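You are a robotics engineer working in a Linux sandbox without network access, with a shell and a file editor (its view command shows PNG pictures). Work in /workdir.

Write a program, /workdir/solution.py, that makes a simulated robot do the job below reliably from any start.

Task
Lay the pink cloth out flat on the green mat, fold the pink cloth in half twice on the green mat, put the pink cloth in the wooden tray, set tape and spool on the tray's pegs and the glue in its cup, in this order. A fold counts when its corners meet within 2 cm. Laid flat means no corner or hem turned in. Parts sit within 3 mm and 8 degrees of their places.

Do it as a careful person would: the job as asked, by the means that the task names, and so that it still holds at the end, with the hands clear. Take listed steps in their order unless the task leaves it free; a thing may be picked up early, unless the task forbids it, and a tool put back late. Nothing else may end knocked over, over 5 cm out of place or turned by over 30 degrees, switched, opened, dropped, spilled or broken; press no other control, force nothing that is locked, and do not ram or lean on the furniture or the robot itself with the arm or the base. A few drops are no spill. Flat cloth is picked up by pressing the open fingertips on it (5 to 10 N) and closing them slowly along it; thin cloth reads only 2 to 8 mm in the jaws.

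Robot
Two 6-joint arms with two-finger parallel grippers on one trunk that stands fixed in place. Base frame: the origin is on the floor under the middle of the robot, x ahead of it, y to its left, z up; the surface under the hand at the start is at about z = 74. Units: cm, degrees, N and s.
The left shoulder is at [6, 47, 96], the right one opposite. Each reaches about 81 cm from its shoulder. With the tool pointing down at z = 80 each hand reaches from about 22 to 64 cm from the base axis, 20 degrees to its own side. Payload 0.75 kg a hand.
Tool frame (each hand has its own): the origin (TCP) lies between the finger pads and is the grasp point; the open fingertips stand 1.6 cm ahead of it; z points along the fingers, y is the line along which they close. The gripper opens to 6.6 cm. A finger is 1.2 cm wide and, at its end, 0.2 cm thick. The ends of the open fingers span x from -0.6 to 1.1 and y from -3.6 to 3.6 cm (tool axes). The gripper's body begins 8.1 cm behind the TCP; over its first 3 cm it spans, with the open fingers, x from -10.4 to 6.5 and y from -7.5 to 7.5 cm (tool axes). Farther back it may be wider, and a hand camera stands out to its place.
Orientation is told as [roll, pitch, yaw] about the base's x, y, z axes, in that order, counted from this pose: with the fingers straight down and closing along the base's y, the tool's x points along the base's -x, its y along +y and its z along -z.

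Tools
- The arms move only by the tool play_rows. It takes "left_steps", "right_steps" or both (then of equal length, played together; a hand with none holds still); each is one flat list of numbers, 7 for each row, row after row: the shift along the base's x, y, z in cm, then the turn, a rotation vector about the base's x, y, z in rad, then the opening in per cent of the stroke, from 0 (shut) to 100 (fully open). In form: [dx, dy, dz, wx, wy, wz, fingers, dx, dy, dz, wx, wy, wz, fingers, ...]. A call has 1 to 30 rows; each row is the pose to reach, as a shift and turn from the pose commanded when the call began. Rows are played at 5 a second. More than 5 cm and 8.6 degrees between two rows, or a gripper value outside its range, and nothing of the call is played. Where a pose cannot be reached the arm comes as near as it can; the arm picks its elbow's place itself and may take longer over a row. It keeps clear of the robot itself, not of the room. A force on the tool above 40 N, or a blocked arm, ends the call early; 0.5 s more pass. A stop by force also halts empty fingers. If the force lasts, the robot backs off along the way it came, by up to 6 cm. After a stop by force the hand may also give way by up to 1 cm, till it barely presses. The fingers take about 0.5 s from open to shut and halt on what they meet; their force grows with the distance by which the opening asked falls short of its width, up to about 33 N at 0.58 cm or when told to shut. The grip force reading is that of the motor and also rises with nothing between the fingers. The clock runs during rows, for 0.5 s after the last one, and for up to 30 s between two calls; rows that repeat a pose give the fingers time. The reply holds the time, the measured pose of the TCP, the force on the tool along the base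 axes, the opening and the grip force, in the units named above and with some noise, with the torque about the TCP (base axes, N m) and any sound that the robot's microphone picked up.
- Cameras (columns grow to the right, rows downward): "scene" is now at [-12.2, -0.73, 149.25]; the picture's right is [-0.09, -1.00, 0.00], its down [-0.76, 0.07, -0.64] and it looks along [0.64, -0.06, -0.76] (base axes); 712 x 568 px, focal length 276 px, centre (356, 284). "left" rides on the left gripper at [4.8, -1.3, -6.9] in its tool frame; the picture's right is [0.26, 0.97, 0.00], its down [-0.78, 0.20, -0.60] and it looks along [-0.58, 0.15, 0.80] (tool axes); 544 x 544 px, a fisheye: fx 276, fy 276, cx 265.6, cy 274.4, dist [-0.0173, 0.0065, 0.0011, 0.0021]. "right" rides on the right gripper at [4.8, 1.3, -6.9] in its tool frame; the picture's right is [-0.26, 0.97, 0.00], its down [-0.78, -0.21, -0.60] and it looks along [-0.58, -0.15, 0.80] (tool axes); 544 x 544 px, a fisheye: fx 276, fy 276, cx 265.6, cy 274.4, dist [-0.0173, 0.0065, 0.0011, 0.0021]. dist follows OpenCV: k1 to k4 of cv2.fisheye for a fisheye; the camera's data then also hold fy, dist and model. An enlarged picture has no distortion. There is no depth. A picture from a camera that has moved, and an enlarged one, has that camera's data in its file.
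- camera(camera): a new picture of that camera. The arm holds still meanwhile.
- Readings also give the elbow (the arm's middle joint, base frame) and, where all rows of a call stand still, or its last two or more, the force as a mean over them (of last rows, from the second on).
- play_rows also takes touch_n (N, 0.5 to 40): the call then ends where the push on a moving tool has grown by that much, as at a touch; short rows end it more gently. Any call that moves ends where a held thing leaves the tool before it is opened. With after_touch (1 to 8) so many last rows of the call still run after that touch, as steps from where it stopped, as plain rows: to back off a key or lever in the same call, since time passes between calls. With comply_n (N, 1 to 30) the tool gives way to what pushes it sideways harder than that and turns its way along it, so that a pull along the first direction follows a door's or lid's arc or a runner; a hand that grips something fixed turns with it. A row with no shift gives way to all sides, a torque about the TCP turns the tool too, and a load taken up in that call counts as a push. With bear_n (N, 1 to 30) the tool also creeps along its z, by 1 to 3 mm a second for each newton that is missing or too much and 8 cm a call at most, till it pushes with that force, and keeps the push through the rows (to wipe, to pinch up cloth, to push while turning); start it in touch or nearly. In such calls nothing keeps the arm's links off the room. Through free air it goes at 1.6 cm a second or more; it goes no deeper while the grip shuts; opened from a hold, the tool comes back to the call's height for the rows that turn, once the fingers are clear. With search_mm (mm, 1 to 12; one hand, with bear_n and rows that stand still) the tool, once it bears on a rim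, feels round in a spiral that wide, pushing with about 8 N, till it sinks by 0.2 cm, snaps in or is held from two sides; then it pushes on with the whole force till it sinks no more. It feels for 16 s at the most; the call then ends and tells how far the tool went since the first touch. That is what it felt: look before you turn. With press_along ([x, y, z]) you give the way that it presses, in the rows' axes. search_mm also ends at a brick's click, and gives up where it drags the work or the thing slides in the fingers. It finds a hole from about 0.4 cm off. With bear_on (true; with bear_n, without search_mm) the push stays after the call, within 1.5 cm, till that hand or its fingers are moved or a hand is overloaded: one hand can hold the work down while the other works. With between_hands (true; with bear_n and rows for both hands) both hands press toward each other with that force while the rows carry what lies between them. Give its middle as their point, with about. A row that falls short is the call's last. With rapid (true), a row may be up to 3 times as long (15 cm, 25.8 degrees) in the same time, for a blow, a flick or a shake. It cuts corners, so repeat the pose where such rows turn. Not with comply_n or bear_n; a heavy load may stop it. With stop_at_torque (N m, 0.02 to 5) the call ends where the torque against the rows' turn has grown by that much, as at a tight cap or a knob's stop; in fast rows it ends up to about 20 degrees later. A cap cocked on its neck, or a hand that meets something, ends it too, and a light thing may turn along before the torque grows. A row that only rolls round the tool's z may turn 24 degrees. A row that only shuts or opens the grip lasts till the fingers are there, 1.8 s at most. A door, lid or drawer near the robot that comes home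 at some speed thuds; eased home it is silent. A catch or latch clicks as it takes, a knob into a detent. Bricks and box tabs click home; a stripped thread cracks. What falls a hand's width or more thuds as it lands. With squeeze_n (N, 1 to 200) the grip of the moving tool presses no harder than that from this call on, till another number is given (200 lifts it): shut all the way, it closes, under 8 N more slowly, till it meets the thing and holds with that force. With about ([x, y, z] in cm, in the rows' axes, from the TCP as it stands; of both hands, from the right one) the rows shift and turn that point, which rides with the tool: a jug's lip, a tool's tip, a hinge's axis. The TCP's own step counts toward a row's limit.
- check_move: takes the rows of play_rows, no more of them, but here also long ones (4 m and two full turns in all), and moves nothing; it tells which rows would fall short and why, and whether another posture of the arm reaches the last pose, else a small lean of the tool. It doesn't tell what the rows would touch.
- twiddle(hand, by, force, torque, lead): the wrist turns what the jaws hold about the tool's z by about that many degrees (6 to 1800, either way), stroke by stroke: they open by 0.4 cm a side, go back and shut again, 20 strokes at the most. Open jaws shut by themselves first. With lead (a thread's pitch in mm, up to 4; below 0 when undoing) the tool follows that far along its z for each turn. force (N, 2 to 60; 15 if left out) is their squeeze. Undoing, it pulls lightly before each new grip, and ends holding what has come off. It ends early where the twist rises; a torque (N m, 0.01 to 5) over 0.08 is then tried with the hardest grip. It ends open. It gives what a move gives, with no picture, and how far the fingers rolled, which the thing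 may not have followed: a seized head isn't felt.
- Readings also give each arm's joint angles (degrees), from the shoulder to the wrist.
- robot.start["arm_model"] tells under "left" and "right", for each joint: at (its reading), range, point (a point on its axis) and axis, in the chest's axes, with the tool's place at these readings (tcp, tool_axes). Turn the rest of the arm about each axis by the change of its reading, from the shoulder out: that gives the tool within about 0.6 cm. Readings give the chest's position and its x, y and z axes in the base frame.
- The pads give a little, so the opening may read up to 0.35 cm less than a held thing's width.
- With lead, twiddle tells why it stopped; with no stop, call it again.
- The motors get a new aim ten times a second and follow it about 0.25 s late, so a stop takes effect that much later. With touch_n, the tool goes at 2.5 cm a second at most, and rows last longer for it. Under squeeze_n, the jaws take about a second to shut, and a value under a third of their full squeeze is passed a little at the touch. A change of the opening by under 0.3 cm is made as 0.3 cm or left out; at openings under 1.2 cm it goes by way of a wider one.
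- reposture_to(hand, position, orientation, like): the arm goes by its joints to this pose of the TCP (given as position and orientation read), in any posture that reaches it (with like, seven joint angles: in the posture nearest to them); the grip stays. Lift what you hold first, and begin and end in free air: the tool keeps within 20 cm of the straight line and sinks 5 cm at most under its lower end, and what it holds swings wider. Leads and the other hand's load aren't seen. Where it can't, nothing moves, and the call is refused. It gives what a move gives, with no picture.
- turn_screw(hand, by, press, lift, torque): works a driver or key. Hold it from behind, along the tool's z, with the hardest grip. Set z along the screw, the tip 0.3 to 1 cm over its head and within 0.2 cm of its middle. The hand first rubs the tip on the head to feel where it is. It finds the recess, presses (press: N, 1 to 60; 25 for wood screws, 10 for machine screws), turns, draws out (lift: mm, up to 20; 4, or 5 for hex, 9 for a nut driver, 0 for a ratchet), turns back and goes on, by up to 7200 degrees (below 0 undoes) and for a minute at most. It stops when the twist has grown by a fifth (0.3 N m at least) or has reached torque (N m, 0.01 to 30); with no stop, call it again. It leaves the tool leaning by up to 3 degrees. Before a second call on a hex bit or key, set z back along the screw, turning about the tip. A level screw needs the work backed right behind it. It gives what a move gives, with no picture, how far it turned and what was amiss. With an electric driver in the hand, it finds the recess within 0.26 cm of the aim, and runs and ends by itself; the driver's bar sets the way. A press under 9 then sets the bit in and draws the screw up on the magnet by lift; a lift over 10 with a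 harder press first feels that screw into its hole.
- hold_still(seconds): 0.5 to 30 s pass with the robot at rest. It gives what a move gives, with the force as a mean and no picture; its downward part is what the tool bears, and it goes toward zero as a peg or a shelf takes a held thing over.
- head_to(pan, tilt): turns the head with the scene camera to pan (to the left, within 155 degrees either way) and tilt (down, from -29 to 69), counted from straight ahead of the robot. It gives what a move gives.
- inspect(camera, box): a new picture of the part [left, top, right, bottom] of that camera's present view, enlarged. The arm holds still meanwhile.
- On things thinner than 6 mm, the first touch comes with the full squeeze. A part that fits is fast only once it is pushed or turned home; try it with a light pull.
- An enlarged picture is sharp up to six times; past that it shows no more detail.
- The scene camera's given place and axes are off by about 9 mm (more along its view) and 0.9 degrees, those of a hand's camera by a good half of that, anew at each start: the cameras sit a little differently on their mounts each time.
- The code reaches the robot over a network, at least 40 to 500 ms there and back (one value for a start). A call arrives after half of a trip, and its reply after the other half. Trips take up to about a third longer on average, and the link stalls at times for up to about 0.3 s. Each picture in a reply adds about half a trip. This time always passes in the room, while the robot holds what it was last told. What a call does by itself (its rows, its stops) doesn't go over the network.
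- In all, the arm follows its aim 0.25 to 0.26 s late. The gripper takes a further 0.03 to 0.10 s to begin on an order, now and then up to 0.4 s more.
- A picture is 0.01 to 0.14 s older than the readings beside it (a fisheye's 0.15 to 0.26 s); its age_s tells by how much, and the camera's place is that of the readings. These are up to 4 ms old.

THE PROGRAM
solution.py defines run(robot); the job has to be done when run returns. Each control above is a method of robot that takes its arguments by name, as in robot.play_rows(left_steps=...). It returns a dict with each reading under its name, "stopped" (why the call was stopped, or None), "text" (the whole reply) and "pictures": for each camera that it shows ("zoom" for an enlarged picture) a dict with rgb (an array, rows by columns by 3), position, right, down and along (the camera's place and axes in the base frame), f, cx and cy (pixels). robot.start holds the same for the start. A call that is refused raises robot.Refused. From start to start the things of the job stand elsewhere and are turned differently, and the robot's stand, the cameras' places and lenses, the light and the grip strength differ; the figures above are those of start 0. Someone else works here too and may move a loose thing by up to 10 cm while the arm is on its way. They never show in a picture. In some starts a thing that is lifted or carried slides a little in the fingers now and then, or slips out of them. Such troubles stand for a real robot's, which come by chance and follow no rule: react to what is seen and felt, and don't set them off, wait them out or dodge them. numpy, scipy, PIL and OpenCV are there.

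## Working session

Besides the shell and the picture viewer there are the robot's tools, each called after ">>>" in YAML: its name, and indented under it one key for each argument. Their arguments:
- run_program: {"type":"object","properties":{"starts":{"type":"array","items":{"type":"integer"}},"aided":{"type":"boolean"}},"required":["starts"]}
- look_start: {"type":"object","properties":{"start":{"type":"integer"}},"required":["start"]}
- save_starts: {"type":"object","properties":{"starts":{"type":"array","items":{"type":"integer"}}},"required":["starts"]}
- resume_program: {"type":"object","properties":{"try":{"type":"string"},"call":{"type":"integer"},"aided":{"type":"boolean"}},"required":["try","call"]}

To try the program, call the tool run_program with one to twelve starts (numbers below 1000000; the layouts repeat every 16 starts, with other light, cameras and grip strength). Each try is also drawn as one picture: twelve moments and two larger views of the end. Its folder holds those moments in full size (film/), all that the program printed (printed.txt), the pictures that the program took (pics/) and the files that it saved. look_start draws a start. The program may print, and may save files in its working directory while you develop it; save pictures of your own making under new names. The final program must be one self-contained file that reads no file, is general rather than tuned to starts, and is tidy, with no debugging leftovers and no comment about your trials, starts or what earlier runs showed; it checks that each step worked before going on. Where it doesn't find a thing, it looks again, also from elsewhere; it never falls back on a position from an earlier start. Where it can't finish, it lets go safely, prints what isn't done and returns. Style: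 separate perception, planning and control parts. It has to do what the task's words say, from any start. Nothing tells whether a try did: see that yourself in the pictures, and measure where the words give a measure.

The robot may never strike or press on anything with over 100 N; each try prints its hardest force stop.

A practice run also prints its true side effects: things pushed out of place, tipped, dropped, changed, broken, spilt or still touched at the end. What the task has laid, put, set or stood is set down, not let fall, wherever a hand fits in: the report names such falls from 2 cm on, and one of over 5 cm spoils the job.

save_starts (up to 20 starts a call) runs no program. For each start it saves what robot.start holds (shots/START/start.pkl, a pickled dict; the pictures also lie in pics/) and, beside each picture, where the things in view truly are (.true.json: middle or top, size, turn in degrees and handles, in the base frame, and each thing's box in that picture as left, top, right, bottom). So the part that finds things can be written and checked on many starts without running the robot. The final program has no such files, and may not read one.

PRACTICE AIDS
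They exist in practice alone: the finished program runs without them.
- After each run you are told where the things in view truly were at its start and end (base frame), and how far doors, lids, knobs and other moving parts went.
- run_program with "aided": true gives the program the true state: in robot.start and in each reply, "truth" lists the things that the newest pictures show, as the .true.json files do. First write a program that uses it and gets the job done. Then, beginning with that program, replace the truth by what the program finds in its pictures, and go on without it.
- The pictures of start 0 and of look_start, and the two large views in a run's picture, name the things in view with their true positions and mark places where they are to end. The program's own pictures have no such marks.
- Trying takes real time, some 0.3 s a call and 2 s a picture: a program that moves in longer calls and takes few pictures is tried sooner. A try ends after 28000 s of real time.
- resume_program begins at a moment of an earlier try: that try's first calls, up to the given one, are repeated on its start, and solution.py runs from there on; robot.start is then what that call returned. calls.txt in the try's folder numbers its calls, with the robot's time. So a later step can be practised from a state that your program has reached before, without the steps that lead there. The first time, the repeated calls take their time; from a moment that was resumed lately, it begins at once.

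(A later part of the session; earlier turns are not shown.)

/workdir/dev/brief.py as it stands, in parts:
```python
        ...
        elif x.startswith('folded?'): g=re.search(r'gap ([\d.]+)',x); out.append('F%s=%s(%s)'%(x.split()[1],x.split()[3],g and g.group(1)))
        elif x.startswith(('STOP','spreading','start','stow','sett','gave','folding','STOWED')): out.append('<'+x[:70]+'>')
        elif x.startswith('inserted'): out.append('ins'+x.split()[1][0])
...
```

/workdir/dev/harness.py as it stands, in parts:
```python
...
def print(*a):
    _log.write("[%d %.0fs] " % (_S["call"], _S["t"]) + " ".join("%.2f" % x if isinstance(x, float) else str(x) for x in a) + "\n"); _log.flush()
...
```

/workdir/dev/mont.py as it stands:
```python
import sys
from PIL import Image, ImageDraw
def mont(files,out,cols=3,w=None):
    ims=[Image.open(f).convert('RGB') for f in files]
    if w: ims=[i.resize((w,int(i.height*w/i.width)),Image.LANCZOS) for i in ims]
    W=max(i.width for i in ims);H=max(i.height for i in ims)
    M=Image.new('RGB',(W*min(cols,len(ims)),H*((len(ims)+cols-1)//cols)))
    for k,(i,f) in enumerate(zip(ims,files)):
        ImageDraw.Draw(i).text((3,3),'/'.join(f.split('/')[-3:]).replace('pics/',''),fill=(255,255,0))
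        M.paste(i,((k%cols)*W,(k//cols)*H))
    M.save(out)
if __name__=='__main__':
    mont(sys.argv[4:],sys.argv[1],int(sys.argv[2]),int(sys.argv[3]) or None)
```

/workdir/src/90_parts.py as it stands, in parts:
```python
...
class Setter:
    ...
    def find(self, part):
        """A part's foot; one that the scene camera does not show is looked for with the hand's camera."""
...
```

```bash
cd /workdir; sed -i "s/out.append('<'+x\[:70\]+'>')/out.append('<'+(x.replace('stopped in row ','r').replace('the force on the tool ','')[:44])+'>')/; s/'STOP','spreading'/'UNTANGLE','SHORT','STOP','spreading'/" dev/brief.py; python3 dev/brief.py runs/119_start{4..15}
```

```text
== runs/119_start4 001:0.30 
  [21 24s] HEAP Lb+ trail 003:0.39 Rb+ find_end 005:0.53 Rb+ 007:0.73 008:0.75 FLAT=6.16F(19.3) 
  [70 149s] END LbRb+ 011:0.99 FLAT=0.55T(34.8) 012:0.99 
  [93 208s] fold_once LbRb+ flip 015:0.53 018:0.51 F1=0.75(1.7) rot 019:0.50 F1=0.40(1.7) Lb-[0.0,0.0] <folding: a corner is not in the hand> 021:0.50 F1=0.27(1.7) rot 022:0.49 F1=0.27(1.8) Lb+ crease 024:0.49 <STOP r9 (right hand): changed by as much as > flip 026:0.22 028:0.25 F2=0.92(3.1) 029:0.25 F2=0.94(3.1) 
  [182 384s] take_packet draw_into 031:0.34 <STOWED False> 032:0.29 033:0.34 fetch Rp+ <gave up cloth Spoilt('the cloth does not lie> 
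  [214 447s] PARTS insT insT <STOP r6 (right hand): changed by as much as > <STOP r3 (right hand): it sank and bears agai> insT end 536s
== runs/119_start5 001:0.31 
  [21 29s] HEAP Lb-[0.0,6.59] 003:0.31 Lb+ trail 005:0.29 Rb+ find_end 007:0.35 Lb+ 009:0.78 010:0.82 FLAT=5.10F(20.5) 
  [86 212s] END LbRb+ 013:0.98 FLAT=1.65F(31.7) 
  [108 269s] END <STOP r7 (left hand): changed by as much as w> LbRb+ 016:0.99 FLAT=0.66T(32.3) 
  [131 332s] END <STOP r8 (left hand): the arm was blocked (ha> <spreading: r8 (left hand): the arm was block> 019:0.95 FLAT=2.10F(32.8) 
  [144 365s] END <STOP r8 (left hand): the arm was blocked (ha> <spreading: r8 (left hand): the arm was block> 022:0.91 FLAT=4.57F(29.1) 
  [157 398s] END <STOP r5 (right hand): changed by as much as > <STOP r8 (left hand): the arm was blocked (ha> <spreading: r8 (left hand): the arm was block> 025:0.89 FLAT=4.42F(28.5) 
  [171 432s] END LbRb+ 028:0.91 FLAT=2.87F(31.1) 
  [194 501s] END LbRb+ <spreading: the cloth has slipped out> <STOP r11 (left hand): passed its limit at 45> 031:0.27 
  [211 547s] HEAP Lb+ trail 033:0.39 <STOP r9 (right hand): changed by as much as > Rb-[0.22,0.0] 035:0.39 Rb+ find_end 037:0.45 Lb+ 039:0.29 Lb+ 041:0.23 <spreading: the hand found no hold> 042:0.27 <gave up cloth SystemError('time')> end 768s
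== runs/119_start6 001:0.28 
  [21 29s] HEAP Lb-[0.0,6.6] 003:0.27 Lb+ trail 005:0.49 Rb-[0.16,0.0] 007:0.48 Rb+ find_end 009:0.44 Lb+ 011:0.30 Rb+ <spreading: the hands hold the cloth too clos> 013:0.40 
  [115 289s] HEAP <STOP r6 (right hand): changed by as much as > Rb+ trail 015:0.53 Lb+ find_end 017:0.47 Lb+ 019:0.30 Lb+ 021:0.44 Rb+ 023:0.63 024:0.64 FLAT=12.02F(17.1) 
  [197 530s] END <STOP r8 (right hand): changed by as much as > LbRb+ 027:0.98 FLAT=0.62T(34.5) 028:0.98 
  [221 593s] fold_once <STOP r7 (left hand): changed by as much as w> LbRb+ flip 031:0.55 034:0.50 F1=0.18(1.4) rot 035:0.50 F1=0.41(1.5) Lb+ crease 037:0.48 <STOP r7 (right hand): changed by as much as > <STOP r1 (right hand): the held thing left th> <folding: the crease is not in the hand> 039:0.48 F1=0.82(1.7) Lb+ crease 041:0.47 <STOP r5 (right hand): changed by as much as > <STOP r6 (right hand): passed its limit at 40> <folding: r6 (right hand): passed its limit a> 043:0.49 F1=0.89(3.1) <starting over (not really) the cloth is out > 044:0.49 <gave up cloth SystemError('time')> end 766s
== runs/119_start7 001:0.22 
  [21 28s] HEAP Lb+ trail 003:0.36 Rb+ find_end 005:0.42 Rb+ 007:0.51 008:0.53 
  [70 156s] END LbRb+ 011:0.76 FLAT=6.51F(21.8) 
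  [93 230s] END LbRb-[0.26,0.0] <spreading: a corner is not in the hand> 014:0.75 FLAT=5.55F(22.2) 
  [109 270s] END LbRb+ 017:0.87 FLAT=3.78F(25.2) 
  [132 330s] HEAP Rb+ trail 019:0.36 <STOP r7 (left hand): changed by as much as w> Lb+ find_end 021:0.58 022:0.61 FLAT=16.25F(0.0) 
  [165 419s] END LbRb-[0.0,0.18] <spreading: a corner is not in the hand> 025:0.59 
  [181 455s] HEAP Rb+ trail 027:0.41 Lb-[0.0,1.25] 029:0.40 Lb+ find_end 031:0.40 Rb+ 033:0.33 <spreading: the hand found no hold> 034:0.37 <gave up cloth SystemError('time')> end 627s
== runs/119_start8 001:0.31 
  [21 26s] HEAP <STOP r6 (left hand): changed by as much as w> Lb+ trail 003:0.35 Rb+ find_end 005:0.46 Rb+ 007:0.86 008:0.89 FLAT=4.78F(23.5) 
  [70 162s] END LbRb+ 011:0.98 FLAT=0.69T(33.7) 012:0.98 
  [93 216s] fold_once LbRb+ flip 015:0.53 018:0.49 F1=0.49(0.8) rot 019:0.49 F1=0.34(0.7) Lb+ crease 021:0.49 <STOP r6 (right hand): changed by as much as > <folding: the crease is not in the hand> 023:0.49 F1=0.40(1.0) <STOP r6 (left hand): changed by as much as w> Lb+ crease 025:0.48 <STOP r3 (right hand): changed by as much as > flip 027:0.25 029:0.25 F2=1.27(1.4) <starting over (not really) the cloth does no> 030:0.25 F2=1.26(1.4) 
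  [184 396s] take_packet draw_into 032:0.26 F2=2.21(3.5) <STOWED True> 
  [203 430s] PARTS insT <STOP r5 (right hand): changed by as much as > <STOP r3 (right hand): it sank and bears agai> insT <STOP r6 (right hand): changed by as much as > <STOP r3 (right hand): it sank and bears agai> insT end 535s
== runs/119_start9 001:0.30 
  [21 27s] HEAP Lb+ trail 003:0.37 Rb+ find_end 005:0.43 Lb+ 007:0.35 Lb+ 009:0.34 Lb+ 011:0.62 012:0.66 FLAT=7.58F(15.5) 
  [102 253s] END LbRb+ 015:0.95 FLAT=1.54F(30.3) 
  [125 313s] END <STOP r4 (right hand): changed by as much as > LbRb+ 018:0.96 FLAT=1.94F(31.5) 
  [148 370s] END LbRb+ 021:0.97 FLAT=1.73F(31.3) 
  [170 435s] END LbRb+ 024:0.96 FLAT=1.79F(30.7) 
  [192 496s] END <SHORT left [32.45 12.17 76.38] [30.77 10.22 > LbRb+ 027:0.95 FLAT=2.04F(31.4) 
  [214 563s] END <STOP r4 (left hand): changed by as much as w> LbRb+ 030:0.99 FLAT=1.06T(32.9) <gave up cloth SystemError('time')> end 625s
== runs/119_start10 001:0.33 
  [21 28s] HEAP <STOP r6 (left hand): changed by as much as w> <STOP r5 (left hand): passed its limit at 40 > <spreading: r5 (left hand): passed its limit > 003:0.33 
  [35 60s] HEAP <STOP r6 (left hand): changed by as much as w> <STOP r6 (left hand): passed its limit at 40 > <spreading: r6 (left hand): passed its limit > 005:0.31 
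  [49 93s] HEAP Lb+ trail 007:0.34 Rb+ find_end 009:0.64 <STOP r5 (right hand): changed by as much as > <STOP r4 (right hand): passed its limit at 40> <spreading: r4 (right hand): passed its limit> 011:0.67 FLAT=14.48F(0.0) 
  [92 217s] END LpRp+ 012:0.63 FLAT=9.87F(6.7) 
  [104 255s] END LbRb+ 015:0.97 FLAT=1.60F(33.2) 
  [127 316s] END <STOP r7 (left hand): changed by as much as w> <STOP r6 (left hand): passed its limit at 40 > <spreading: r6 (left hand): passed its limit > 018:0.97 FLAT=1.16F(33.8) 
  [140 351s] END <STOP r9 (left hand): changed by as much as w> LbRb+ 021:0.95 FLAT=1.73F(33.1) 
  [163 410s] END LbRb+ 024:1.00 FLAT=0.41T(35.0) 025:1.00 
  [186 467s] fold_once <STOP r9 (left hand): changed by as much as w> LbRb+ flip 028:0.54 031:0.50 F1=0.90(1.6) rot 032:0.50 F1=0.46(1.8) <STOP r7 (left hand): changed by as much as w> Lb+ crease 034:0.49 <STOP r6 (right hand): changed by as much as > flip 036:0.26 038:0.26 F2=0.91(2.5) 039:0.26 F2=0.82(2.5) 
  [254 608s] take_packet draw_into 041:0.27 F2=1.69(3.1) <STOWED True> end 644s
== runs/119_start11 001:0.30 
  [21 31s] HEAP Lb+ trail 003:0.31 Rb+ find_end 005:0.64 006:0.65 FLAT=15.78F(14.5) 
  [54 133s] END <STOP r6 (left hand): changed by as much as w> LbRb+ 009:0.92 FLAT=2.85F(31.3) 
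  [77 198s] END LbRb+ 012:0.92 FLAT=1.99F(32.2) 
  [100 267s] END LbRb+ 015:0.78 FLAT=9.92F(18.0) 
  [122 333s] END LbRb+ 018:0.99 FLAT=0.49T(34.6) 019:0.99 
  [145 398s] fold_once LbRb+ flip 022:0.54 025:0.50 F1=0.31(1.0) rot 026:0.50 F1=0.46(1.0) Lb+ crease 028:0.49 <STOP r6 (right hand): changed by as much as > flip 030:0.24 032:0.24 F2=1.02(4.0) <starting over (not really) the cloth does no> 033:0.24 F2=0.97(4.0) 
  [212 552s] take_packet draw_into 035:0.32 <STOWED False> 036:0.27 037:0.32 fetch Rp+ <gave up cloth Spoilt('the cloth does not lie> end 625s
== runs/119_start12 001:0.26 
  [21 27s] HEAP Lb-[0.0,6.6] 003:0.24 Lb+ trail 005:0.26 006:0.28 Rb+ trail 008:0.45 <STOP r6 (left hand): passed its limit at 40 > <spreading: r6 (left hand): passed its limit > 010:0.46 
  [81 184s] HEAP <STOP r8 (left hand): changed by as much as w> <STOP r3 (left hand): passed its limit at 40 > <spreading: r3 (left hand): passed its limit > 012:0.46 
  [94 213s] HEAP <STOP r9 (left hand): changed by as much as w> <STOP r5 (left hand): passed its limit at 43 > <spreading: r5 (left hand): passed its limit > 014:0.46 
  [107 248s] HEAP <STOP r6 (left hand): passed its limit at 40 > <spreading: r6 (left hand): passed its limit > 016:0.46 
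  [120 279s] HEAP Lb+ trail 018:0.40 Rb+ find_end 020:0.35 Lb+ 022:0.40 Rb-[0.19,0.0] 024:0.39 Rb+ <spreading: the hands hold the cloth too clos> 026:0.43 
  [197 497s] HEAP Lb+ trail 028:0.33 Rb+ find_end 030:0.46 Lb+ 032:0.35 Rp-[0.15,0.0] 033:0.37 Rp+ <spreading: the hands hold the cloth too clos> 034:0.29 <gave up cloth SystemError('time')> end 670s
== runs/119_start13 001:0.28 
  [21 25s] HEAP Lb+ trail 003:0.40 Rb-[0.17,0.0] 005:0.39 Rb+ find_end 007:0.51 Rb+ 009:0.78 010:0.76 FLAT=6.84F(19.7) 
  [84 190s] END <STOP r8 (left hand): changed by as much as w> LbRb+ 013:0.98 FLAT=0.49T(33.9) 014:0.98 
  [108 247s] fold_once LbRb+ flip 017:0.54 020:0.49 F1=0.50(0.9) rot 021:0.49 F1=0.43(0.9) <STOP r7 (left hand): changed by as much as w> Lb+ crease 023:0.48 <STOP r5 (right hand): changed by as much as > <folding: the crease is not in the hand> 025:0.49 F1=0.44(1.3) Lb+ crease 027:0.48 <STOP r5 (right hand): changed by as much as > <STOP r6 (right hand): passed its limit at 40> <folding: r6 (right hand): passed its limit a> 029:0.49 F1=0.45(1.4) <STOP r6 (left hand): changed by as much as w> Lb+ crease 031:0.48 <folding: the crease is not in the hand> 033:0.48 F1=0.52(1.8) rot 034:0.49 F1=0.39(1.3) <STOP r8 (left hand): changed by as much as w> Lb+ crease 036:0.49 <folding: the crease is not in the hand> <starting over (not really) the cloth could n> 038:0.48 
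  [239 518s] HEAP Lb+ trail 040:0.29 041:0.31 <STOP r6 (left hand): changed by as much as w> Lb+ trail 043:0.33 Rb+ find_end 045:0.43 Lb-[0.0,0.16] 047:0.43 Lp+ 048:0.53 Lb+ <spreading: the cloth has slipped out> 050:0.19 <gave up cloth SystemError('time')> end 748s
== runs/119_start14 001:0.31 
  [21 28s] HEAP Lb-[0.0,6.55] 003:0.31 Lb+ trail 005:0.35 Rb+ find_end 007:0.41 <STOP r8 (left hand): changed by as much as w> <STOP r5 (left hand): passed its limit at 40 > <spreading: r5 (left hand): passed its limit > 009:0.46 
  [79 182s] HEAP Rb+ trail 011:0.38 Lb+ find_end 013:0.46 Rb+ 015:0.53 016:0.53 
  [127 315s] END LbRb+ 019:0.71 FLAT=8.12F(19.7) 
  [150 380s] END LbRb-[0.0,0.0] <spreading: a corner is not in the hand> 022:0.70 FLAT=8.13F(16.5) 
  [166 417s] END LpRp-[0.22,0.0] <spreading: a corner is not in the hand> 023:0.64 FLAT=8.39F(17.9) 
  [174 442s] END LpRp+ 024:0.59 
  [186 482s] HEAP Lb+ trail 026:0.33 Rb+ find_end 028:0.44 <STOP r8 (left hand): changed by as much as w> Lb+ 030:0.75 031:0.75 FLAT=5.56F(21.2) 
  [235 613s] END LbRb+ 034:0.99 FLAT=0.65T(33.8) 035:0.99 
  [258 669s] fold_once <STOP r7 (left hand): changed by as much as w> LbRb+ flip 038:0.55 041:0.50 F1=0.77(2.2) rot 042:0.50 F1=0.60(2.4) Lb+ crease 044:0.49 <STOP r5 (right hand): changed by as much as > flip 046:0.24 048:0.26 F2=2.25(15.9) <starting over (not really) the cloth does no> 049:0.26 F2=2.23(15.9) 
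  [326 811s] take_packet draw_into 051:0.32 <STOWED False> 052:0.23 053:0.32 fetch Rp+ <gave up cloth Spoilt('the cloth does not lie> end 881s
== runs/119_start15 001:0.25 
  [21 31s] HEAP Lb+ trail 003:0.32 Rb+ find_end 005:0.46 <STOP r9 (left hand): changed by as much as w> Lb+ 007:0.31 <spreading: the hand found no hold> 008:0.34 
  [72 173s] HEAP Lb+ trail 010:0.36 Rb+ find_end 012:0.51 Rb+ 014:0.38 Rb+ 016:0.41 <STOP r9 (right hand): changed by as much as > Rb+ 018:0.60 019:0.60 FLAT=9.83F(17.2) 
  [154 416s] END <STOP r7 (left hand): changed by as much as w> LbRb+ 022:0.91 FLAT=1.99F(31.3) 
  [178 480s] END LbRb+ 025:0.97 FLAT=1.31F(31.3) 
  [200 539s] END LbRb+ 028:0.98 FLAT=1.35F(32.3) 
  [222 604s] END LbRb+ 031:0.99 FLAT=1.09T(33.0) 032:0.99 
  [245 663s] fold_once LbRb+ flip 035:0.49 038:0.49 F1=1.02(1.9) <starting over (not really) the cloth does no> 039:0.49 <gave up cloth SystemError('time')> end 730s
```

```bash
cd /workdir; cat > dev/slides.py <<'EOF'
import sys,re,glob,numpy as np
from numpy import array
rows=[]
for d in sorted(glob.glob(f'/workdir/runs/{sys.argv[1]}_start*'),key=lambda s:int(s.split('start')[-1])):
    cur=None; stage=''
    for l in open(d+'/log.txt'):
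        if 'STAGE' in l: stage=l.split()[3]
        if '  mouth' in l:
            m,sl,names=eval('('+l[l.find('[('):].replace('] [','],[')+')'); cur=dict(start=d.split('start')[-1],m=m,sl=sl,names=names,stage=stage,slid=None,hard=False,vary={},corner=None)
        elif cur is None: continue
        elif '  slid' in l and cur['slid'] is None: cur['slid']=eval(l[l.find('[('):]); cur['stop']=cur.get('who','')
        elif 'STOP' in l:
            if cur['slid'] is None: cur['who']=l[l.find('(')+1]
            if 'limit' in l or 'blocked' in l: cur['hard']=l[l.find('(')+1]
        elif '  vary' in l: cur['vary']=eval(l[l.find('{'):])
        elif 'take [' in l or 'scooped' in l or 'spreading' in l or 'folding' in l:
            w=eval(l[l.rfind('['):]) if 'take' in l else [0,float(l.split()[-1])] if 'scooped' in l else [-1,-1]
            rolls=re.findall(r"'(B[^']*)'",l) or ['','']
            for a,s,n,sd,r in zip(cur['m'],cur['sl'],cur['names'],cur['slid'],rolls):
                rows.append(dict(start=cur['start'],name=n[:4]+a[0],side=a[0],stage=cur['stage'],p=a[1],inward=s,dev=sd[1],slant=sd[2],F=sd[3],stop=cur['stop']==a[0],anystop=bool(cur['stop']),hard=cur['hard']==a[0],w=w[a[0]=='r'],roll=r,**cur['vary']))
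            cur=None
if __name__=='__main__':
    np.set_printoptions(precision=2,suppress=True)
    for r in rows:
        az=np.degrees(np.arctan2(r['p'][1]-(47 if r['side']=='l' else -47),r['p'][0]-6)); r['off']=(np.degrees(np.arctan2(*r['inward'][::-1]))-az+180)%360-180; r['rad']=np.hypot(r['p'][1]-(47 if r['side']=='l' else -47),r['p'][0]-6)
    if len(sys.argv)>2:
      for r in rows:
        if eval(sys.argv[2]): print(r['start'],r['name'],r['stage'],r['roll'],'off %.0f r %.0f slant %d'%(r['off'],r['rad'],r['slant']),r['dev'],r['F'],r.get('SKIM'),'STOP'*r['stop'],'HARD'*r['hard'],r['w'])
    R=[r for r in rows if 'crease' not in r['stage'] and 'packet' not in r['stage']]
    def stat(name,sel):
        x=[r for r in R if sel(r)]
        if x: print(name,len(x),'stop %.2f hard %.2f miss %.2f'%(np.mean([r['stop'] for r in x]),np.mean([r['hard'] for r in x]),np.mean([not .105<r['w']<1 for r in x if r['w']>=0])),'z',np.percentile([r['dev'][2] for r in x if not r['anystop']] or [0],[10,50,90]))
    for k in ('SKIM','ARCH_BERTH','ARCH_INSET','ARCH_WIDTH'):
        for v in sorted({r[k] for r in R if k in r}): stat((k,v),lambda r:r.get(k)==v)
    for a,b in ((0,20),(20,35),(35,50),(50,70),(70,100),(100,180)):
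        for v in sorted({r.get('SKIM',0) for r in R}): stat((a,b,v),lambda r:a<=abs(r['off'])<b and r.get('SKIM',0)==v)
EOF
python3 dev/slides.py 119 "r['stop'] or r['hard'] or 'crease' in r['stage'] or 'packet' in r['stage']"
```

```text
4 d025r take_crease_end  off 36 r 43 slant 38 [ 0.32 -0.3   0.16] [-1.1 -0.5  1. ] 0.1 STOP  0.25
4 d030r take_packet  off 56 r 55 slant 30 [ 0.58 -0.47  0.06] [7.4 1.7 1.9] -0.15   0.68
5 d014l lay_from_end B-45/5 off -40 r 46 slant -38 [1.7  2.14 0.24] [-3.7  1.1  3.1] 0.1 STOP  0.19
5 d017l lay_from_end  off -52 r 45 slant -34 [1.58 1.9  0.02] [ 4.2 10.   2.7] -0.15  HARD -1
5 d020l lay_from_end  off -52 r 46 slant -35 [1.71 1.95 0.12] [5.1 9.4 2.4] -0.15  HARD -1
5 d023l lay_from_end  off -54 r 47 slant -33 [1.61 2.1  0.04] [ 0.9 -1.4 -0.4] -0.15  HARD -1
5 d024r lay_from_end  off 42 r 44 slant 38 [ 1.89 -2.12  0.13] [ 2.5  1.4 -0.7] -0.15 STOP  -1
5 d034r trail B-45/101 off -35 r 55 slant -38 [-1.76  1.53  0.24] [ 4.8  3.9 -1.2] 0.1 STOP  0.0
6 d014r find_diagonal B-45/119 off -24 r 56 slant -38 [-2.71  0.72  0.09] [ 2.1  1.6 -0.3] -0.15 STOP  0.18
6 d026r lay_from_end B+45/-7 off 42 r 53 slant 38 [ 1.73 -2.24  0.22] [ 1.1  1.2 -0.5] -0.15 STOP  0.16
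6 d029l fold_once B-45/1 off -40 r 47 slant -38 [1.89 2.18 0.32] [-0.9 -0.4  0.5] 0.1 STOP  0.16
6 d038r take_crease_end  off 30 r 45 slant 38 [ 1.54 -1.94  0.14] [0.2 1.  1.6] 0.1 STOP  0.0
6 d040l take_crease_end B-45/-8 off -47 r 51 slant -38 [1.11 0.47 0.26] [4.5 1.7 1.4] -0.15   0.2
6 d042r take_crease_end  off 23 r 46 slant 38 [ 1.48 -2.45  0.14] [ 1.4  0.4 -0.1] None STOP HARD -1
7 d020l trail B+45/-105 off 36 r 52 slant 38 [-2.67 -1.11  0.18] [ 1.4 -1.2  1.7] -0.15 STOP  0.16
8 d002l find_diagonal B-45/28 off -22 r 48 slant -38 [0.2  2.74 0.31] [2.2 0.3 0.8] 0.1 STOP  0.15
8 d022r take_crease_end  off 33 r 44 slant 38 [ 1.67 -2.58  0.21] [ 1.1  2.3 -1.2] 0.1 STOP  0.0
8 d024l take_crease_end B-45/0 off -36 r 51 slant -38 [2.02 2.06 0.27] [ 0.5 -1.   0.9] -0.15 STOP  0.22
8 d026r take_crease_end  off 37 r 43 slant 38 [ 2.14 -2.53  0.21] [-1.2  1.3  1.2] -0.15 STOP  0.19
8 d031r take_packet  off 52 r 58 slant 35 [ 0.93 -1.05  0.1 ] [11.1  4.3 -2.2] 0.1   0.25
9 d017r lay_from_end B+36/5 off 59 r 41 slant 27 [ 1.55 -2.27  0.29] [-0.7 -0.9  4. ] -0.15 STOP  0.15
9 d028l lay_from_end B-36/9 off -35 r 48 slant -38 [1.42 2.74 0.26] [-1.6  1.1  4.5] -0.15 STOP  0.15
10 d002l find_diagonal  off -13 r 52 slant -38 [-0.09  2.64  0.3 ] [ 1.2 -0.8  0.2] -0.15 STOP HARD -1
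10 d004l find_diagonal  off 22 r 54 slant 38 [-2.39 -1.66  0.27] [-1.1  0.9  2.2] -0.15 STOP HARD -1
10 d010r find_end  off -10 r 53 slant -38 [-2.61  0.18  0.33] [ 2.2  3.1 -1.2] 0.1 STOP HARD -1
10 d016l lay_from_end  off -34 r 47 slant -38 [1.66 2.32 0.21] [-0.9  2.1  4.8] None STOP HARD -1
10 d019l lay_from_end B-36/7 off -33 r 47 slant -38 [1.05 1.31 0.22] [ 0.9 -0.8 -0.5] 0.1 STOP  0.16
10 d026l fold_once B-45/0 off -42 r 49 slant -38 [1.86 1.63 0.26] [ 0.5 -0.4 -1. ] 0.1 STOP  0.18
10 d033l turn_strip B-45/-6 off -45 r 52 slant -38 [2.29 1.66 0.26] [-0.8 -0.7  0.2] -0.15 STOP  0.19
10 d035r take_crease_end  off 32 r 45 slant 38 [ 1.57 -2.12  0.27] [0.6 0.6 0.2] 0.1 STOP  0.18
10 d040r take_packet  off 49 r 58 slant 38 [-0.08  0.13  0.17] [ 7.5  4.5 -1.9] 0.1   0.26
11 d007l lay_from_end B-45/14 off -15 r 55 slant -38 [0.89 2.6  0.31] [ 2.3 -1.7  0.3] -0.15 STOP  0.14
11 d029r take_crease_end  off 35 r 44 slant 38 [ 1.49 -2.37  0.24] [-2.4 -1.   1.8] 0.1 STOP  0.25
11 d034r take_packet  off 49 r 56 slant 37 [ 0.41 -0.43  0.18] [ 8.   2.8 -0.4] 0.1   0.18
12 d009l trail  off -20 r 55 slant -38 [ 0.61  1.13 -0.13] [-8.3  9.5  8.3] -0.15  HARD -1
12 d011l find_diagonal  off -16 r 55 slant -38 [0.1  1.7  0.14] [-2.9  1.8  3.7] None STOP HARD -1
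12 d013l find_diagonal  off -12 r 54 slant -38 [0.76 2.07 0.03] [-2.8  3.3  5.3] None STOP HARD -1
12 d015l find_diagonal  off -24 r 55 slant -38 [0.76 0.71 0.14] [-5.   4.6  5.1] 0.1  HARD -1
13 d011l lay_from_end B-45/9 off -42 r 50 slant -38 [1.57 1.67 0.32] [ 0.8 -1.  -0.6] 0.1 STOP  0.17
13 d022l turn_strip B-45/-4 off -44 r 53 slant -38 [2.33 1.9  0.27] [ 0.3 -2.   0. ] -0.15 STOP  0.2
13 d024r take_crease_end  off 35 r 46 slant 38 [ 1.68 -2.58  0.14] [ 2.1  1.7 -0.7] -0.15 STOP  0.0
13 d026l take_crease_end B-45/-6 off -46 r 52 slant -38 [0.24 0.04 0.28] [ 3.7 -0.2  0.2] -0.15   0.21
13 d028r take_crease_end  off 30 r 45 slant 38 [ 1.59 -2.51  0.11] [ 2.2  3.2 -0.9] None STOP HARD -1
13 d030l take_crease_end B-45/-4 off -41 r 50 slant -38 [2.11 1.79 0.28] [ 0.6 -0.2  0.3] 0.1 STOP  0.17
13 d032r take_crease_end  off 33 r 43 slant 38 [0.31 0.18 0.25] [-1.3 -4.1  2.6] 0.1   0.0
13 d035l turn_strip B-45/0 off -37 r 53 slant -38 [2.12 1.97 0.27] [-0.4  0.2  1.9] -0.15 STOP  0.16
13 d037r take_crease_end  off 39 r 43 slant 38 [0.39 0.07 0.2 ] [-2.3 -3.7  3.8] 0.1   0.0
13 d042l trail B-45/22 off -11 r 53 slant -38 [0.5  2.44 0.28] [ 3.5 -3.5 -0.3] 0.1 STOP  0.21
14 d008l find_end  off -19 r 56 slant -38 [0.28 2.25 0.05] [0.2 2.5 4.3] None STOP HARD -1
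14 d029l find_end B-30/37 off -11 r 56 slant -38 [0.66 2.02 0.08] [ 6.2 -4.   0.1] -0.15 STOP  0.14
14 d036l fold_once B-45/0 off -39 r 48 slant -38 [2.05 1.75 0.19] [-2.  -0.3  1.9] -0.15 STOP  0.14
14 d045r take_crease_end  off 32 r 44 slant 38 [ 1.92 -2.27  0.19] [0.6 0.5 0.5] -0.15 STOP  0.22
14 d050r take_packet  off 53 r 54 slant 34 [0.19 0.14 0.1 ] [ 5.1  2.3 -1.1] 0.1   0.43
15 d006l find_end B-30/44 off -2 r 54 slant -38 [0.51 1.44 0.15] [ 5.8 -5.4  1.3] -0.15 STOP  0.18
15 d017r find_end B+45/-30 off 23 r 57 slant 38 [ 1.34 -1.22  0.32] [ 1.7  1.5 -0.8] -0.15 STOP  0.14
15 d020l lay_from_end B-45/8 off -41 r 54 slant -38 [1.87 2.27 0.23] [ 1.2 -1.2 -0.5] -0.15 STOP  0.18
('SKIM', -0.15) 81 stop 0.21 hard 0.07 miss 0.10 z [0.07 0.18 0.26]
('SKIM', 0.1) 100 stop 0.09 hard 0.02 miss 0.11 z [0.08 0.21 0.3 ]
('ARCH_BERTH', 5.5) 90 stop 0.19 hard 0.04 miss 0.09 z [0.07 0.2  0.28]
('ARCH_BERTH', 8.0) 91 stop 0.10 hard 0.04 miss 0.12 z [0.08 0.19 0.32]
('ARCH_INSET', 1.5) 89 stop 0.13 hard 0.06 miss 0.12 z [0.08 0.19 0.29]
('ARCH_INSET', 2.4) 92 stop 0.15 hard 0.03 miss 0.09 z [0.07 0.19 0.3 ]
('ARCH_WIDTH', 2.4) 85 stop 0.09 hard 0.05 miss 0.06 z [0.08 0.2  0.31]
('ARCH_WIDTH', 3.4) 96 stop 0.19 hard 0.04 miss 0.14 z [0.07 0.19 0.28]
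(0, 20, -0.15) 14 stop 0.29 hard 0.14 miss 0.08 z [-0.02  0.08  0.14]
(0, 20, 0) 3 stop 1.00 hard 1.00 miss nan z [0. 0. 0.]
(0, 20, 0.1) 11 stop 0.18 hard 0.09 miss 0.10 z [0.06 0.15 0.17]
(20, 35, -0.15) 6 stop 0.50 hard 0.17 miss 0.20 z [0.17 0.17 0.18]
(20, 35, 0) 1 stop 1.00 hard 1.00 miss nan z [0. 0. 0.]
(20, 35, 0.1) 10 stop 0.20 hard 0.10 miss 0.11 z [0.07 0.14 0.18]
(35, 50, -0.15) 26 stop 0.35 hard 0.00 miss 0.04 z [0.14 0.21 0.26]
(35, 50, 0.1) 28 stop 0.18 hard 0.00 miss 0.11 z [0.17 0.26 0.34]
(50, 70, -0.15) 20 stop 0.05 hard 0.15 miss 0.00 z [0.13 0.23 0.3 ]
(50, 70, 0) 1 stop 0.00 hard 0.00 miss nan z [0. 0. 0.]
(50, 70, 0.1) 32 stop 0.00 hard 0.00 miss 0.06 z [0.12 0.22 0.3 ]
(70, 100, -0.15) 9 stop 0.00 hard 0.00 miss 0.11 z [0.11 0.18 0.23]
(70, 100, 0.1) 15 stop 0.00 hard 0.00 miss 0.27 z [0.02 0.22 0.28]
(100, 180, -0.15) 6 stop 0.00 hard 0.00 miss 0.50 z [0.12 0.17 0.21]
(100, 180, 0.1) 4 stop 0.00 hard 0.00 miss 0.00 z [0.13 0.18 0.2 ]
numpy/_core/fromnumeric.py:3860: RuntimeWarning: Mean of empty slice.
  return _methods._mean(a, axis=axis, dtype=dtype,
numpy/_core/_methods.py:144: RuntimeWarning: invalid value encountered in scalar divide
  ret = ret.dtype.type(ret / rcount)
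```

```bash
cd /workdir; for s in 4 8 10 11 14 13 6; do echo == $s; grep -h "folded?\|scooped\|STOWED" runs/119_start$s/log.txt | sed 's/dents.*ext//' | cut -c1-260; done; ls runs/119_start4 | tail -32 | tr '\n' ' '; python3 dev/mont.py /tmp/m.png 5 390 runs/119_start4/d0{24,25,26,27,28}* runs/119_start8/d0{25,26,27,28,29}* runs/119_start10/d0{34,35,36,37,38}* runs/119_start11/d0{28,29,30,31,32}* runs/119_start14/d0{44,45,46,47,48}*
```

```text
== 4
[118 254s]   folded? 1 flaw 0.75 cover 0.507 sides [17.47 35.17 17.85 35.37] diag [39.35 39.54]  20.2 mid [46.29 -2.79] TRUE gap 1.7 far-near L [ 0.7 -0.1 -0.6] R [ 0.9 -0.9 -1.1]
[125 274s]   folded? 1 flaw 0.40 cover 0.497 sides [35.42 17.5  35.36 17.09] diag [39.59 39.19]  22.5 mid [46.71 -4.36] TRUE gap 1.7 far-near L [ 0.3  0.6 -0.6] R [ 1.3  0.4 -1.1]
[141 309s]   folded? 1 flaw 0.27 cover 0.495 sides [35.32 16.94 35.05 17.33] diag [39.48 38.79]  21.7 mid [46.45 -5.51] TRUE gap 1.7 far-near L [ 0.   0.5 -0.6] R [ 1.2  0.6 -1.1]
[148 324s]   folded? 1 flaw 0.27 cover 0.493 sides [35.32 17.06 35.05 17.19] diag [38.79 39.47]  20.2 mid [45.41 -3.18] TRUE gap 1.8 far-near L [ 0.   0.5 -0.6] R [ 1.2  0.7 -1.1]
[167 361s]   scooped 0.25
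[180 384s]   folded? 2 flaw 0.92 cover 0.251 sides [17.68 18.02 17.37 16.95] diag [24.9  24.61]  13.6 mid [46.03 -3.23] TRUE gap 3.1 far-near L [-0.3  0.4  1.3] R [ 0.9  0.4 -0.6] L-R [ 2.2 -1.2  0.3]
[182 384s]   folded? 2 flaw 0.94 cover 0.251 sides [17.66 18.04 17.43 16.96] diag [24.96 24.59]  13.6 mid [46.03 -3.23] TRUE gap 3.1 far-near L [-0.3  0.4  1.3] R [ 0.9  0.4 -0.6] L-R [ 2.2 -1.2  0.3]
[189 396s]   scooped 0.68
[201 417s] STOWED False
== 8
[118 264s]   folded? 1 flaw 0.49 cover 0.490 sides [17.1  34.62 17.59 34.96] diag [38.73 39.02]  20.0 mid [48.66 -8.1 ] TRUE gap 0.8 far-near L [-0.4 -0.6 -0.3] R [-0.5 -0.5  0. ]
[125 284s]   folded? 1 flaw 0.34 cover 0.487 sides [34.57 17.16 34.88 17.29] diag [38.97 38.56]  19.8 mid [46.66 -2.91] TRUE gap 0.7 far-near L [ 0.5 -0.3 -0.2] R [ 0.5 -0.5  0. ]
[144 324s]   scooped 0.00
[148 332s]   folded? 1 flaw 0.40 cover 0.490 sides [35.19 17.15 34.9  17.42] diag [39.19 38.96]  20.6 mid [45.32 -3.42] TRUE gap 1.0 far-near L [ 0.8 -0.2 -0.3] R [ 0.8 -0.6  0. ]
[168 370s]   scooped 0.19
[181 394s]   folded? 2 flaw 1.27 cover 0.246 sides [17.55 17.7  16.81 18.37] diag [24.08 25.7 ]  18.3 mid [47.   -1.26] TRUE gap 1.4 far-near L [-0.8 -0.2  0.2] R [ 1.2 -0.5 -0.1] L-R [-0.1  0.6  0.3]
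[184 396s]   folded? 2 flaw 1.26 cover 0.247 sides [17.52 17.7  16.83 18.36] diag [24.11 25.67]  18.3 mid [46.98 -1.27] TRUE gap 1.4 far-near L [-0.8 -0.2  0.2] R [ 1.2 -0.5 -0.1] L-R [-0.1  0.6  0.3]
[191 409s]   scooped 0.25
[203 430s]   folded? 2 flaw 2.21 cover 0.264 sides [17.31 19.31 16.96 18.99] diag [25.64 25.75]  10.0 mid [ 54.82 -47.04] TRUE gap 3.5 far-near L [-1.4  1.9  0. ] R [-0.3  2.7 -0.1] L-R [ 0.9 -0.7 -0.1]
[203 430s] STOWED True
== 10
[212 519s]   folded? 1 flaw 0.90 cover 0.496 sides [17.66 35.58 16.15 36.  ] diag [39.22 39.93]  24.4 mid [47.36 -2.3 ] TRUE gap 1.6 far-near L [ 0.6 -0.5 -0.6] R [-0.9 -1.2  0.5]
[219 540s]   folded? 1 flaw 0.46 cover 0.498 sides [35.18 17.49 34.96 16.81] diag [39.41 38.66]  19.7 mid [46.81 -3.96] TRUE gap 1.8 far-near L [ 0.7  0.5 -0.3] R [ 1.2 -1.2  0.5]
[239 582s]   scooped 0.18
[252 608s]   folded? 2 flaw 0.91 cover 0.257 sides [17.44 18.01 17.77 17.82] diag [25.14 25.09]  16.0 mid [48.63 -2.28] TRUE gap 2.5 far-near L [-1.3  1.7  0.2] R [ 1.6 -1.7  0. ] L-R [0.8 0.7 0.1]
[254 608s]   folded? 2 flaw 0.82 cover 0.257 sides [17.5  17.92 17.77 17.82] diag [25.06 25.15]  16.0 mid [48.62 -2.26] TRUE gap 2.5 far-near L [-1.3  1.7  0.2] R [ 1.6 -1.7  0. ] L-R [0.8 0.7 0.1]
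[261 622s]   scooped 0.26
[273 644s]   folded? 2 flaw 1.69 cover 0.266 sides [17.76 18.61 17.01 18.79] diag [25.83 25.23]  11.3 mid [ 55.35 -47.27] TRUE gap 3.1 far-near L [-1.8  2.5  0.2] R [ 1.6 -1.   0. ] L-R [0.9 0.6 0.1]
[273 644s] STOWED True
== 11
[170 455s]   folded? 1 flaw 0.31 cover 0.496 sides [17.13 35.28 17.41 35.01] diag [39.11 39.21]  22.1 mid [47.06 -2.03] TRUE gap 1.0 far-near L [-0.5  0.1 -0.1] R [ 0.3  1.  -0.1]
[177 478s]   folded? 1 flaw 0.46 cover 0.495 sides [35.56 17.34 34.59 17.21] diag [39.46 38.72]  20.8 mid [46.77 -3.54] TRUE gap 1.0 far-near L [-0.1 -0.4 -0.2] R [-1.   0.3  0. ]
[196 522s]   scooped 0.25
[209 550s]   folded? 2 flaw 1.02 cover 0.245 sides [15.49 18.   18.12 17.74] diag [25.49 23.46]  12.7 mid [48.37 -3.39] TRUE gap 4.0 far-near L [ 0.2 -1.   0.1] R [-0.7  0.3 -0.1] L-R [-0.2 -3.4  0.2]
[212 552s]   folded? 2 flaw 0.97 cover 0.245 sides [15.54 18.02 18.07 17.72] diag [25.48 23.49]  12.7 mid [48.38 -3.38] TRUE gap 4.0 far-near L [ 0.2 -1.   0.1] R [-0.7  0.3 -0.1] L-R [-0.2 -3.4  0.2]
[219 567s]   scooped 0.18
[231 590s] STOWED False
== 14
[284 721s]   folded? 1 flaw 0.77 cover 0.503 sides [17.17 35.46 17.78 35.23] diag [39.91 38.94]  23.2 mid [47.91 -5.24] TRUE gap 2.2 far-near L [ 1.9 -0.5 -1. ] R [ 0.6 -1.  -1.3]
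[291 743s]   folded? 1 flaw 0.60 cover 0.501 sides [35.16 17.54 35.38 17.42] diag [39.15 39.58]  20.2 mid [46.76 -4.18] TRUE gap 2.4 far-near L [ 0.8  2.  -1. ] R [ 1.   0.1 -0.3]
[310 784s]   scooped 0.22
[323 809s]   folded? 2 flaw 2.25 cover 0.257 sides [17.19 18.74 16.16 19.35] diag [24.79 25.8 ]  14.1 mid [47.36 -5.91] TRUE gap 15.9 far-near L [ 9.9 12.2  0.2] R [ 1.5 -0.1  0.1] L-R [-4.3 -6.4  0. ]
[326 811s]   folded? 2 flaw 2.23 cover 0.257 sides [17.09 18.73 16.26 19.33] diag [24.69 25.89]  14.1 mid [47.35 -5.9 ] TRUE gap 15.9 far-near L [ 9.9 12.2  0.2] R [ 1.5 -0.1  0.1] L-R [-4.3 -6.4  0. ]
[333 829s]   scooped 0.43
[345 852s] STOWED False
== 13
[133 301s]   folded? 1 flaw 0.50 cover 0.494 sides [17.19 35.22 17.6  34.98] diag [39.17 39.17]  21.2 mid [47.15 -1.59] TRUE gap 0.9 far-near L [ 0.4 -0.8  0.1] R [-0.3 -0.5  0. ]
[140 321s]   folded? 1 flaw 0.43 cover 0.489 sides [35.27 17.24 34.71 17.06] diag [38.95 38.98]  20.4 mid [46.8  -3.37] TRUE gap 0.9 far-near L [0.8 0.3 0.1] R [ 0.7 -0.6  0. ]
[160 361s]   scooped 0.00
[164 368s]   folded? 1 flaw 0.44 cover 0.487 sides [35.54 16.8  34.38 17.33] diag [38.85 38.95]  20.1 mid [46.18 -3.16] TRUE gap 1.3 far-near L [0.6 0.3 0.1] R [ 1.1 -0.7  0. ]
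[185 411s]   folded? 1 flaw 0.45 cover 0.487 sides [35.55 17.04 34.38 17.15] diag [38.87 38.96]  19.1 mid [45.31 -3.1 ] TRUE gap 1.4 far-near L [0.7 0.4 0.1] R [ 1.2 -0.8  0. ]
[204 447s]   scooped 0.00
[208 455s]   folded? 1 flaw 0.52 cover 0.481 sides [35.09 16.17 34.22 17.28] diag [38.49 38.46]  17.8 mid [44.43 -3.72] TRUE gap 1.8 far-near L [0.7 0.2 0. ] R [ 1.7 -0.7  0. ]
[215 471s]   folded? 1 flaw 0.39 cover 0.486 sides [35.09 16.51 34.61 17.46] diag [38.81 38.72]  18.6 mid [45.26 -3.05] TRUE gap 1.3 far-near L [0.7 0.2 0.1] R [ 1.1 -0.6  0. ]
[234 508s]   scooped 0.00
== 6
[247 645s]   folded? 1 flaw 0.18 cover 0.495 sides [17.19 35.09 17.25 34.88] diag [38.82 39.16]  20.4 mid [47.   -5.79] TRUE gap 1.4 far-near L [ 0.5 -0.2 -1.3] R [ 0.6 -0.7 -0.2]
[254 666s]   folded? 1 flaw 0.41 cover 0.495 sides [34.79 17.3  35.1  17.24] diag [39.18 38.79]  21.2 mid [46.93 -3.45] TRUE gap 1.5 far-near L [ 0.3  0.5 -1.4] R [ 0.8  0.3 -0.2]
[274 708s]   scooped 0.00
[278 716s]   folded? 1 flaw 0.82 cover 0.475 sides [34.81 15.62 33.84 17.49] diag [37.77 38.41]  22.4 mid [45.82 -2.84] TRUE gap 1.7 far-near L [ 0.4  0.  -1. ] R [ 1.6 -0.6 -0.2]
[299 762s]   folded? 1 flaw 0.89 cover 0.486 sides [35.91 16.51 34.33 17.04] diag [38.98 38.84]  23.0 mid [45.17 -2.23] TRUE gap 3.1 far-near L [ 1.5  0.5 -1. ] R [ 2.5 -1.8 -0.1]
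d018_scene.jpg d019_scene.jpg d020_mouth_l.jpg d021_scene.jpg d022_scene.jpg d023_mouth_l.jpg d024_scene.jpg d025_mouth_r.jpg d026_scene.jpg d027_zoom.jpg d028_scene.jpg d029_scene.jpg d030_mouth_r.jpg d031_scene.jpg d032_scene.jpg d033_scene.jpg d034_tape.jpg d035_tape.jpg d036_tape.jpg d037_spool.jpg d038_spool.jpg d039_spool.jpg d040_glue.jpg d041_glue.jpg d042_glue.jpg film film.png log.txt pics printed.txt solution.py state.pkl 
```

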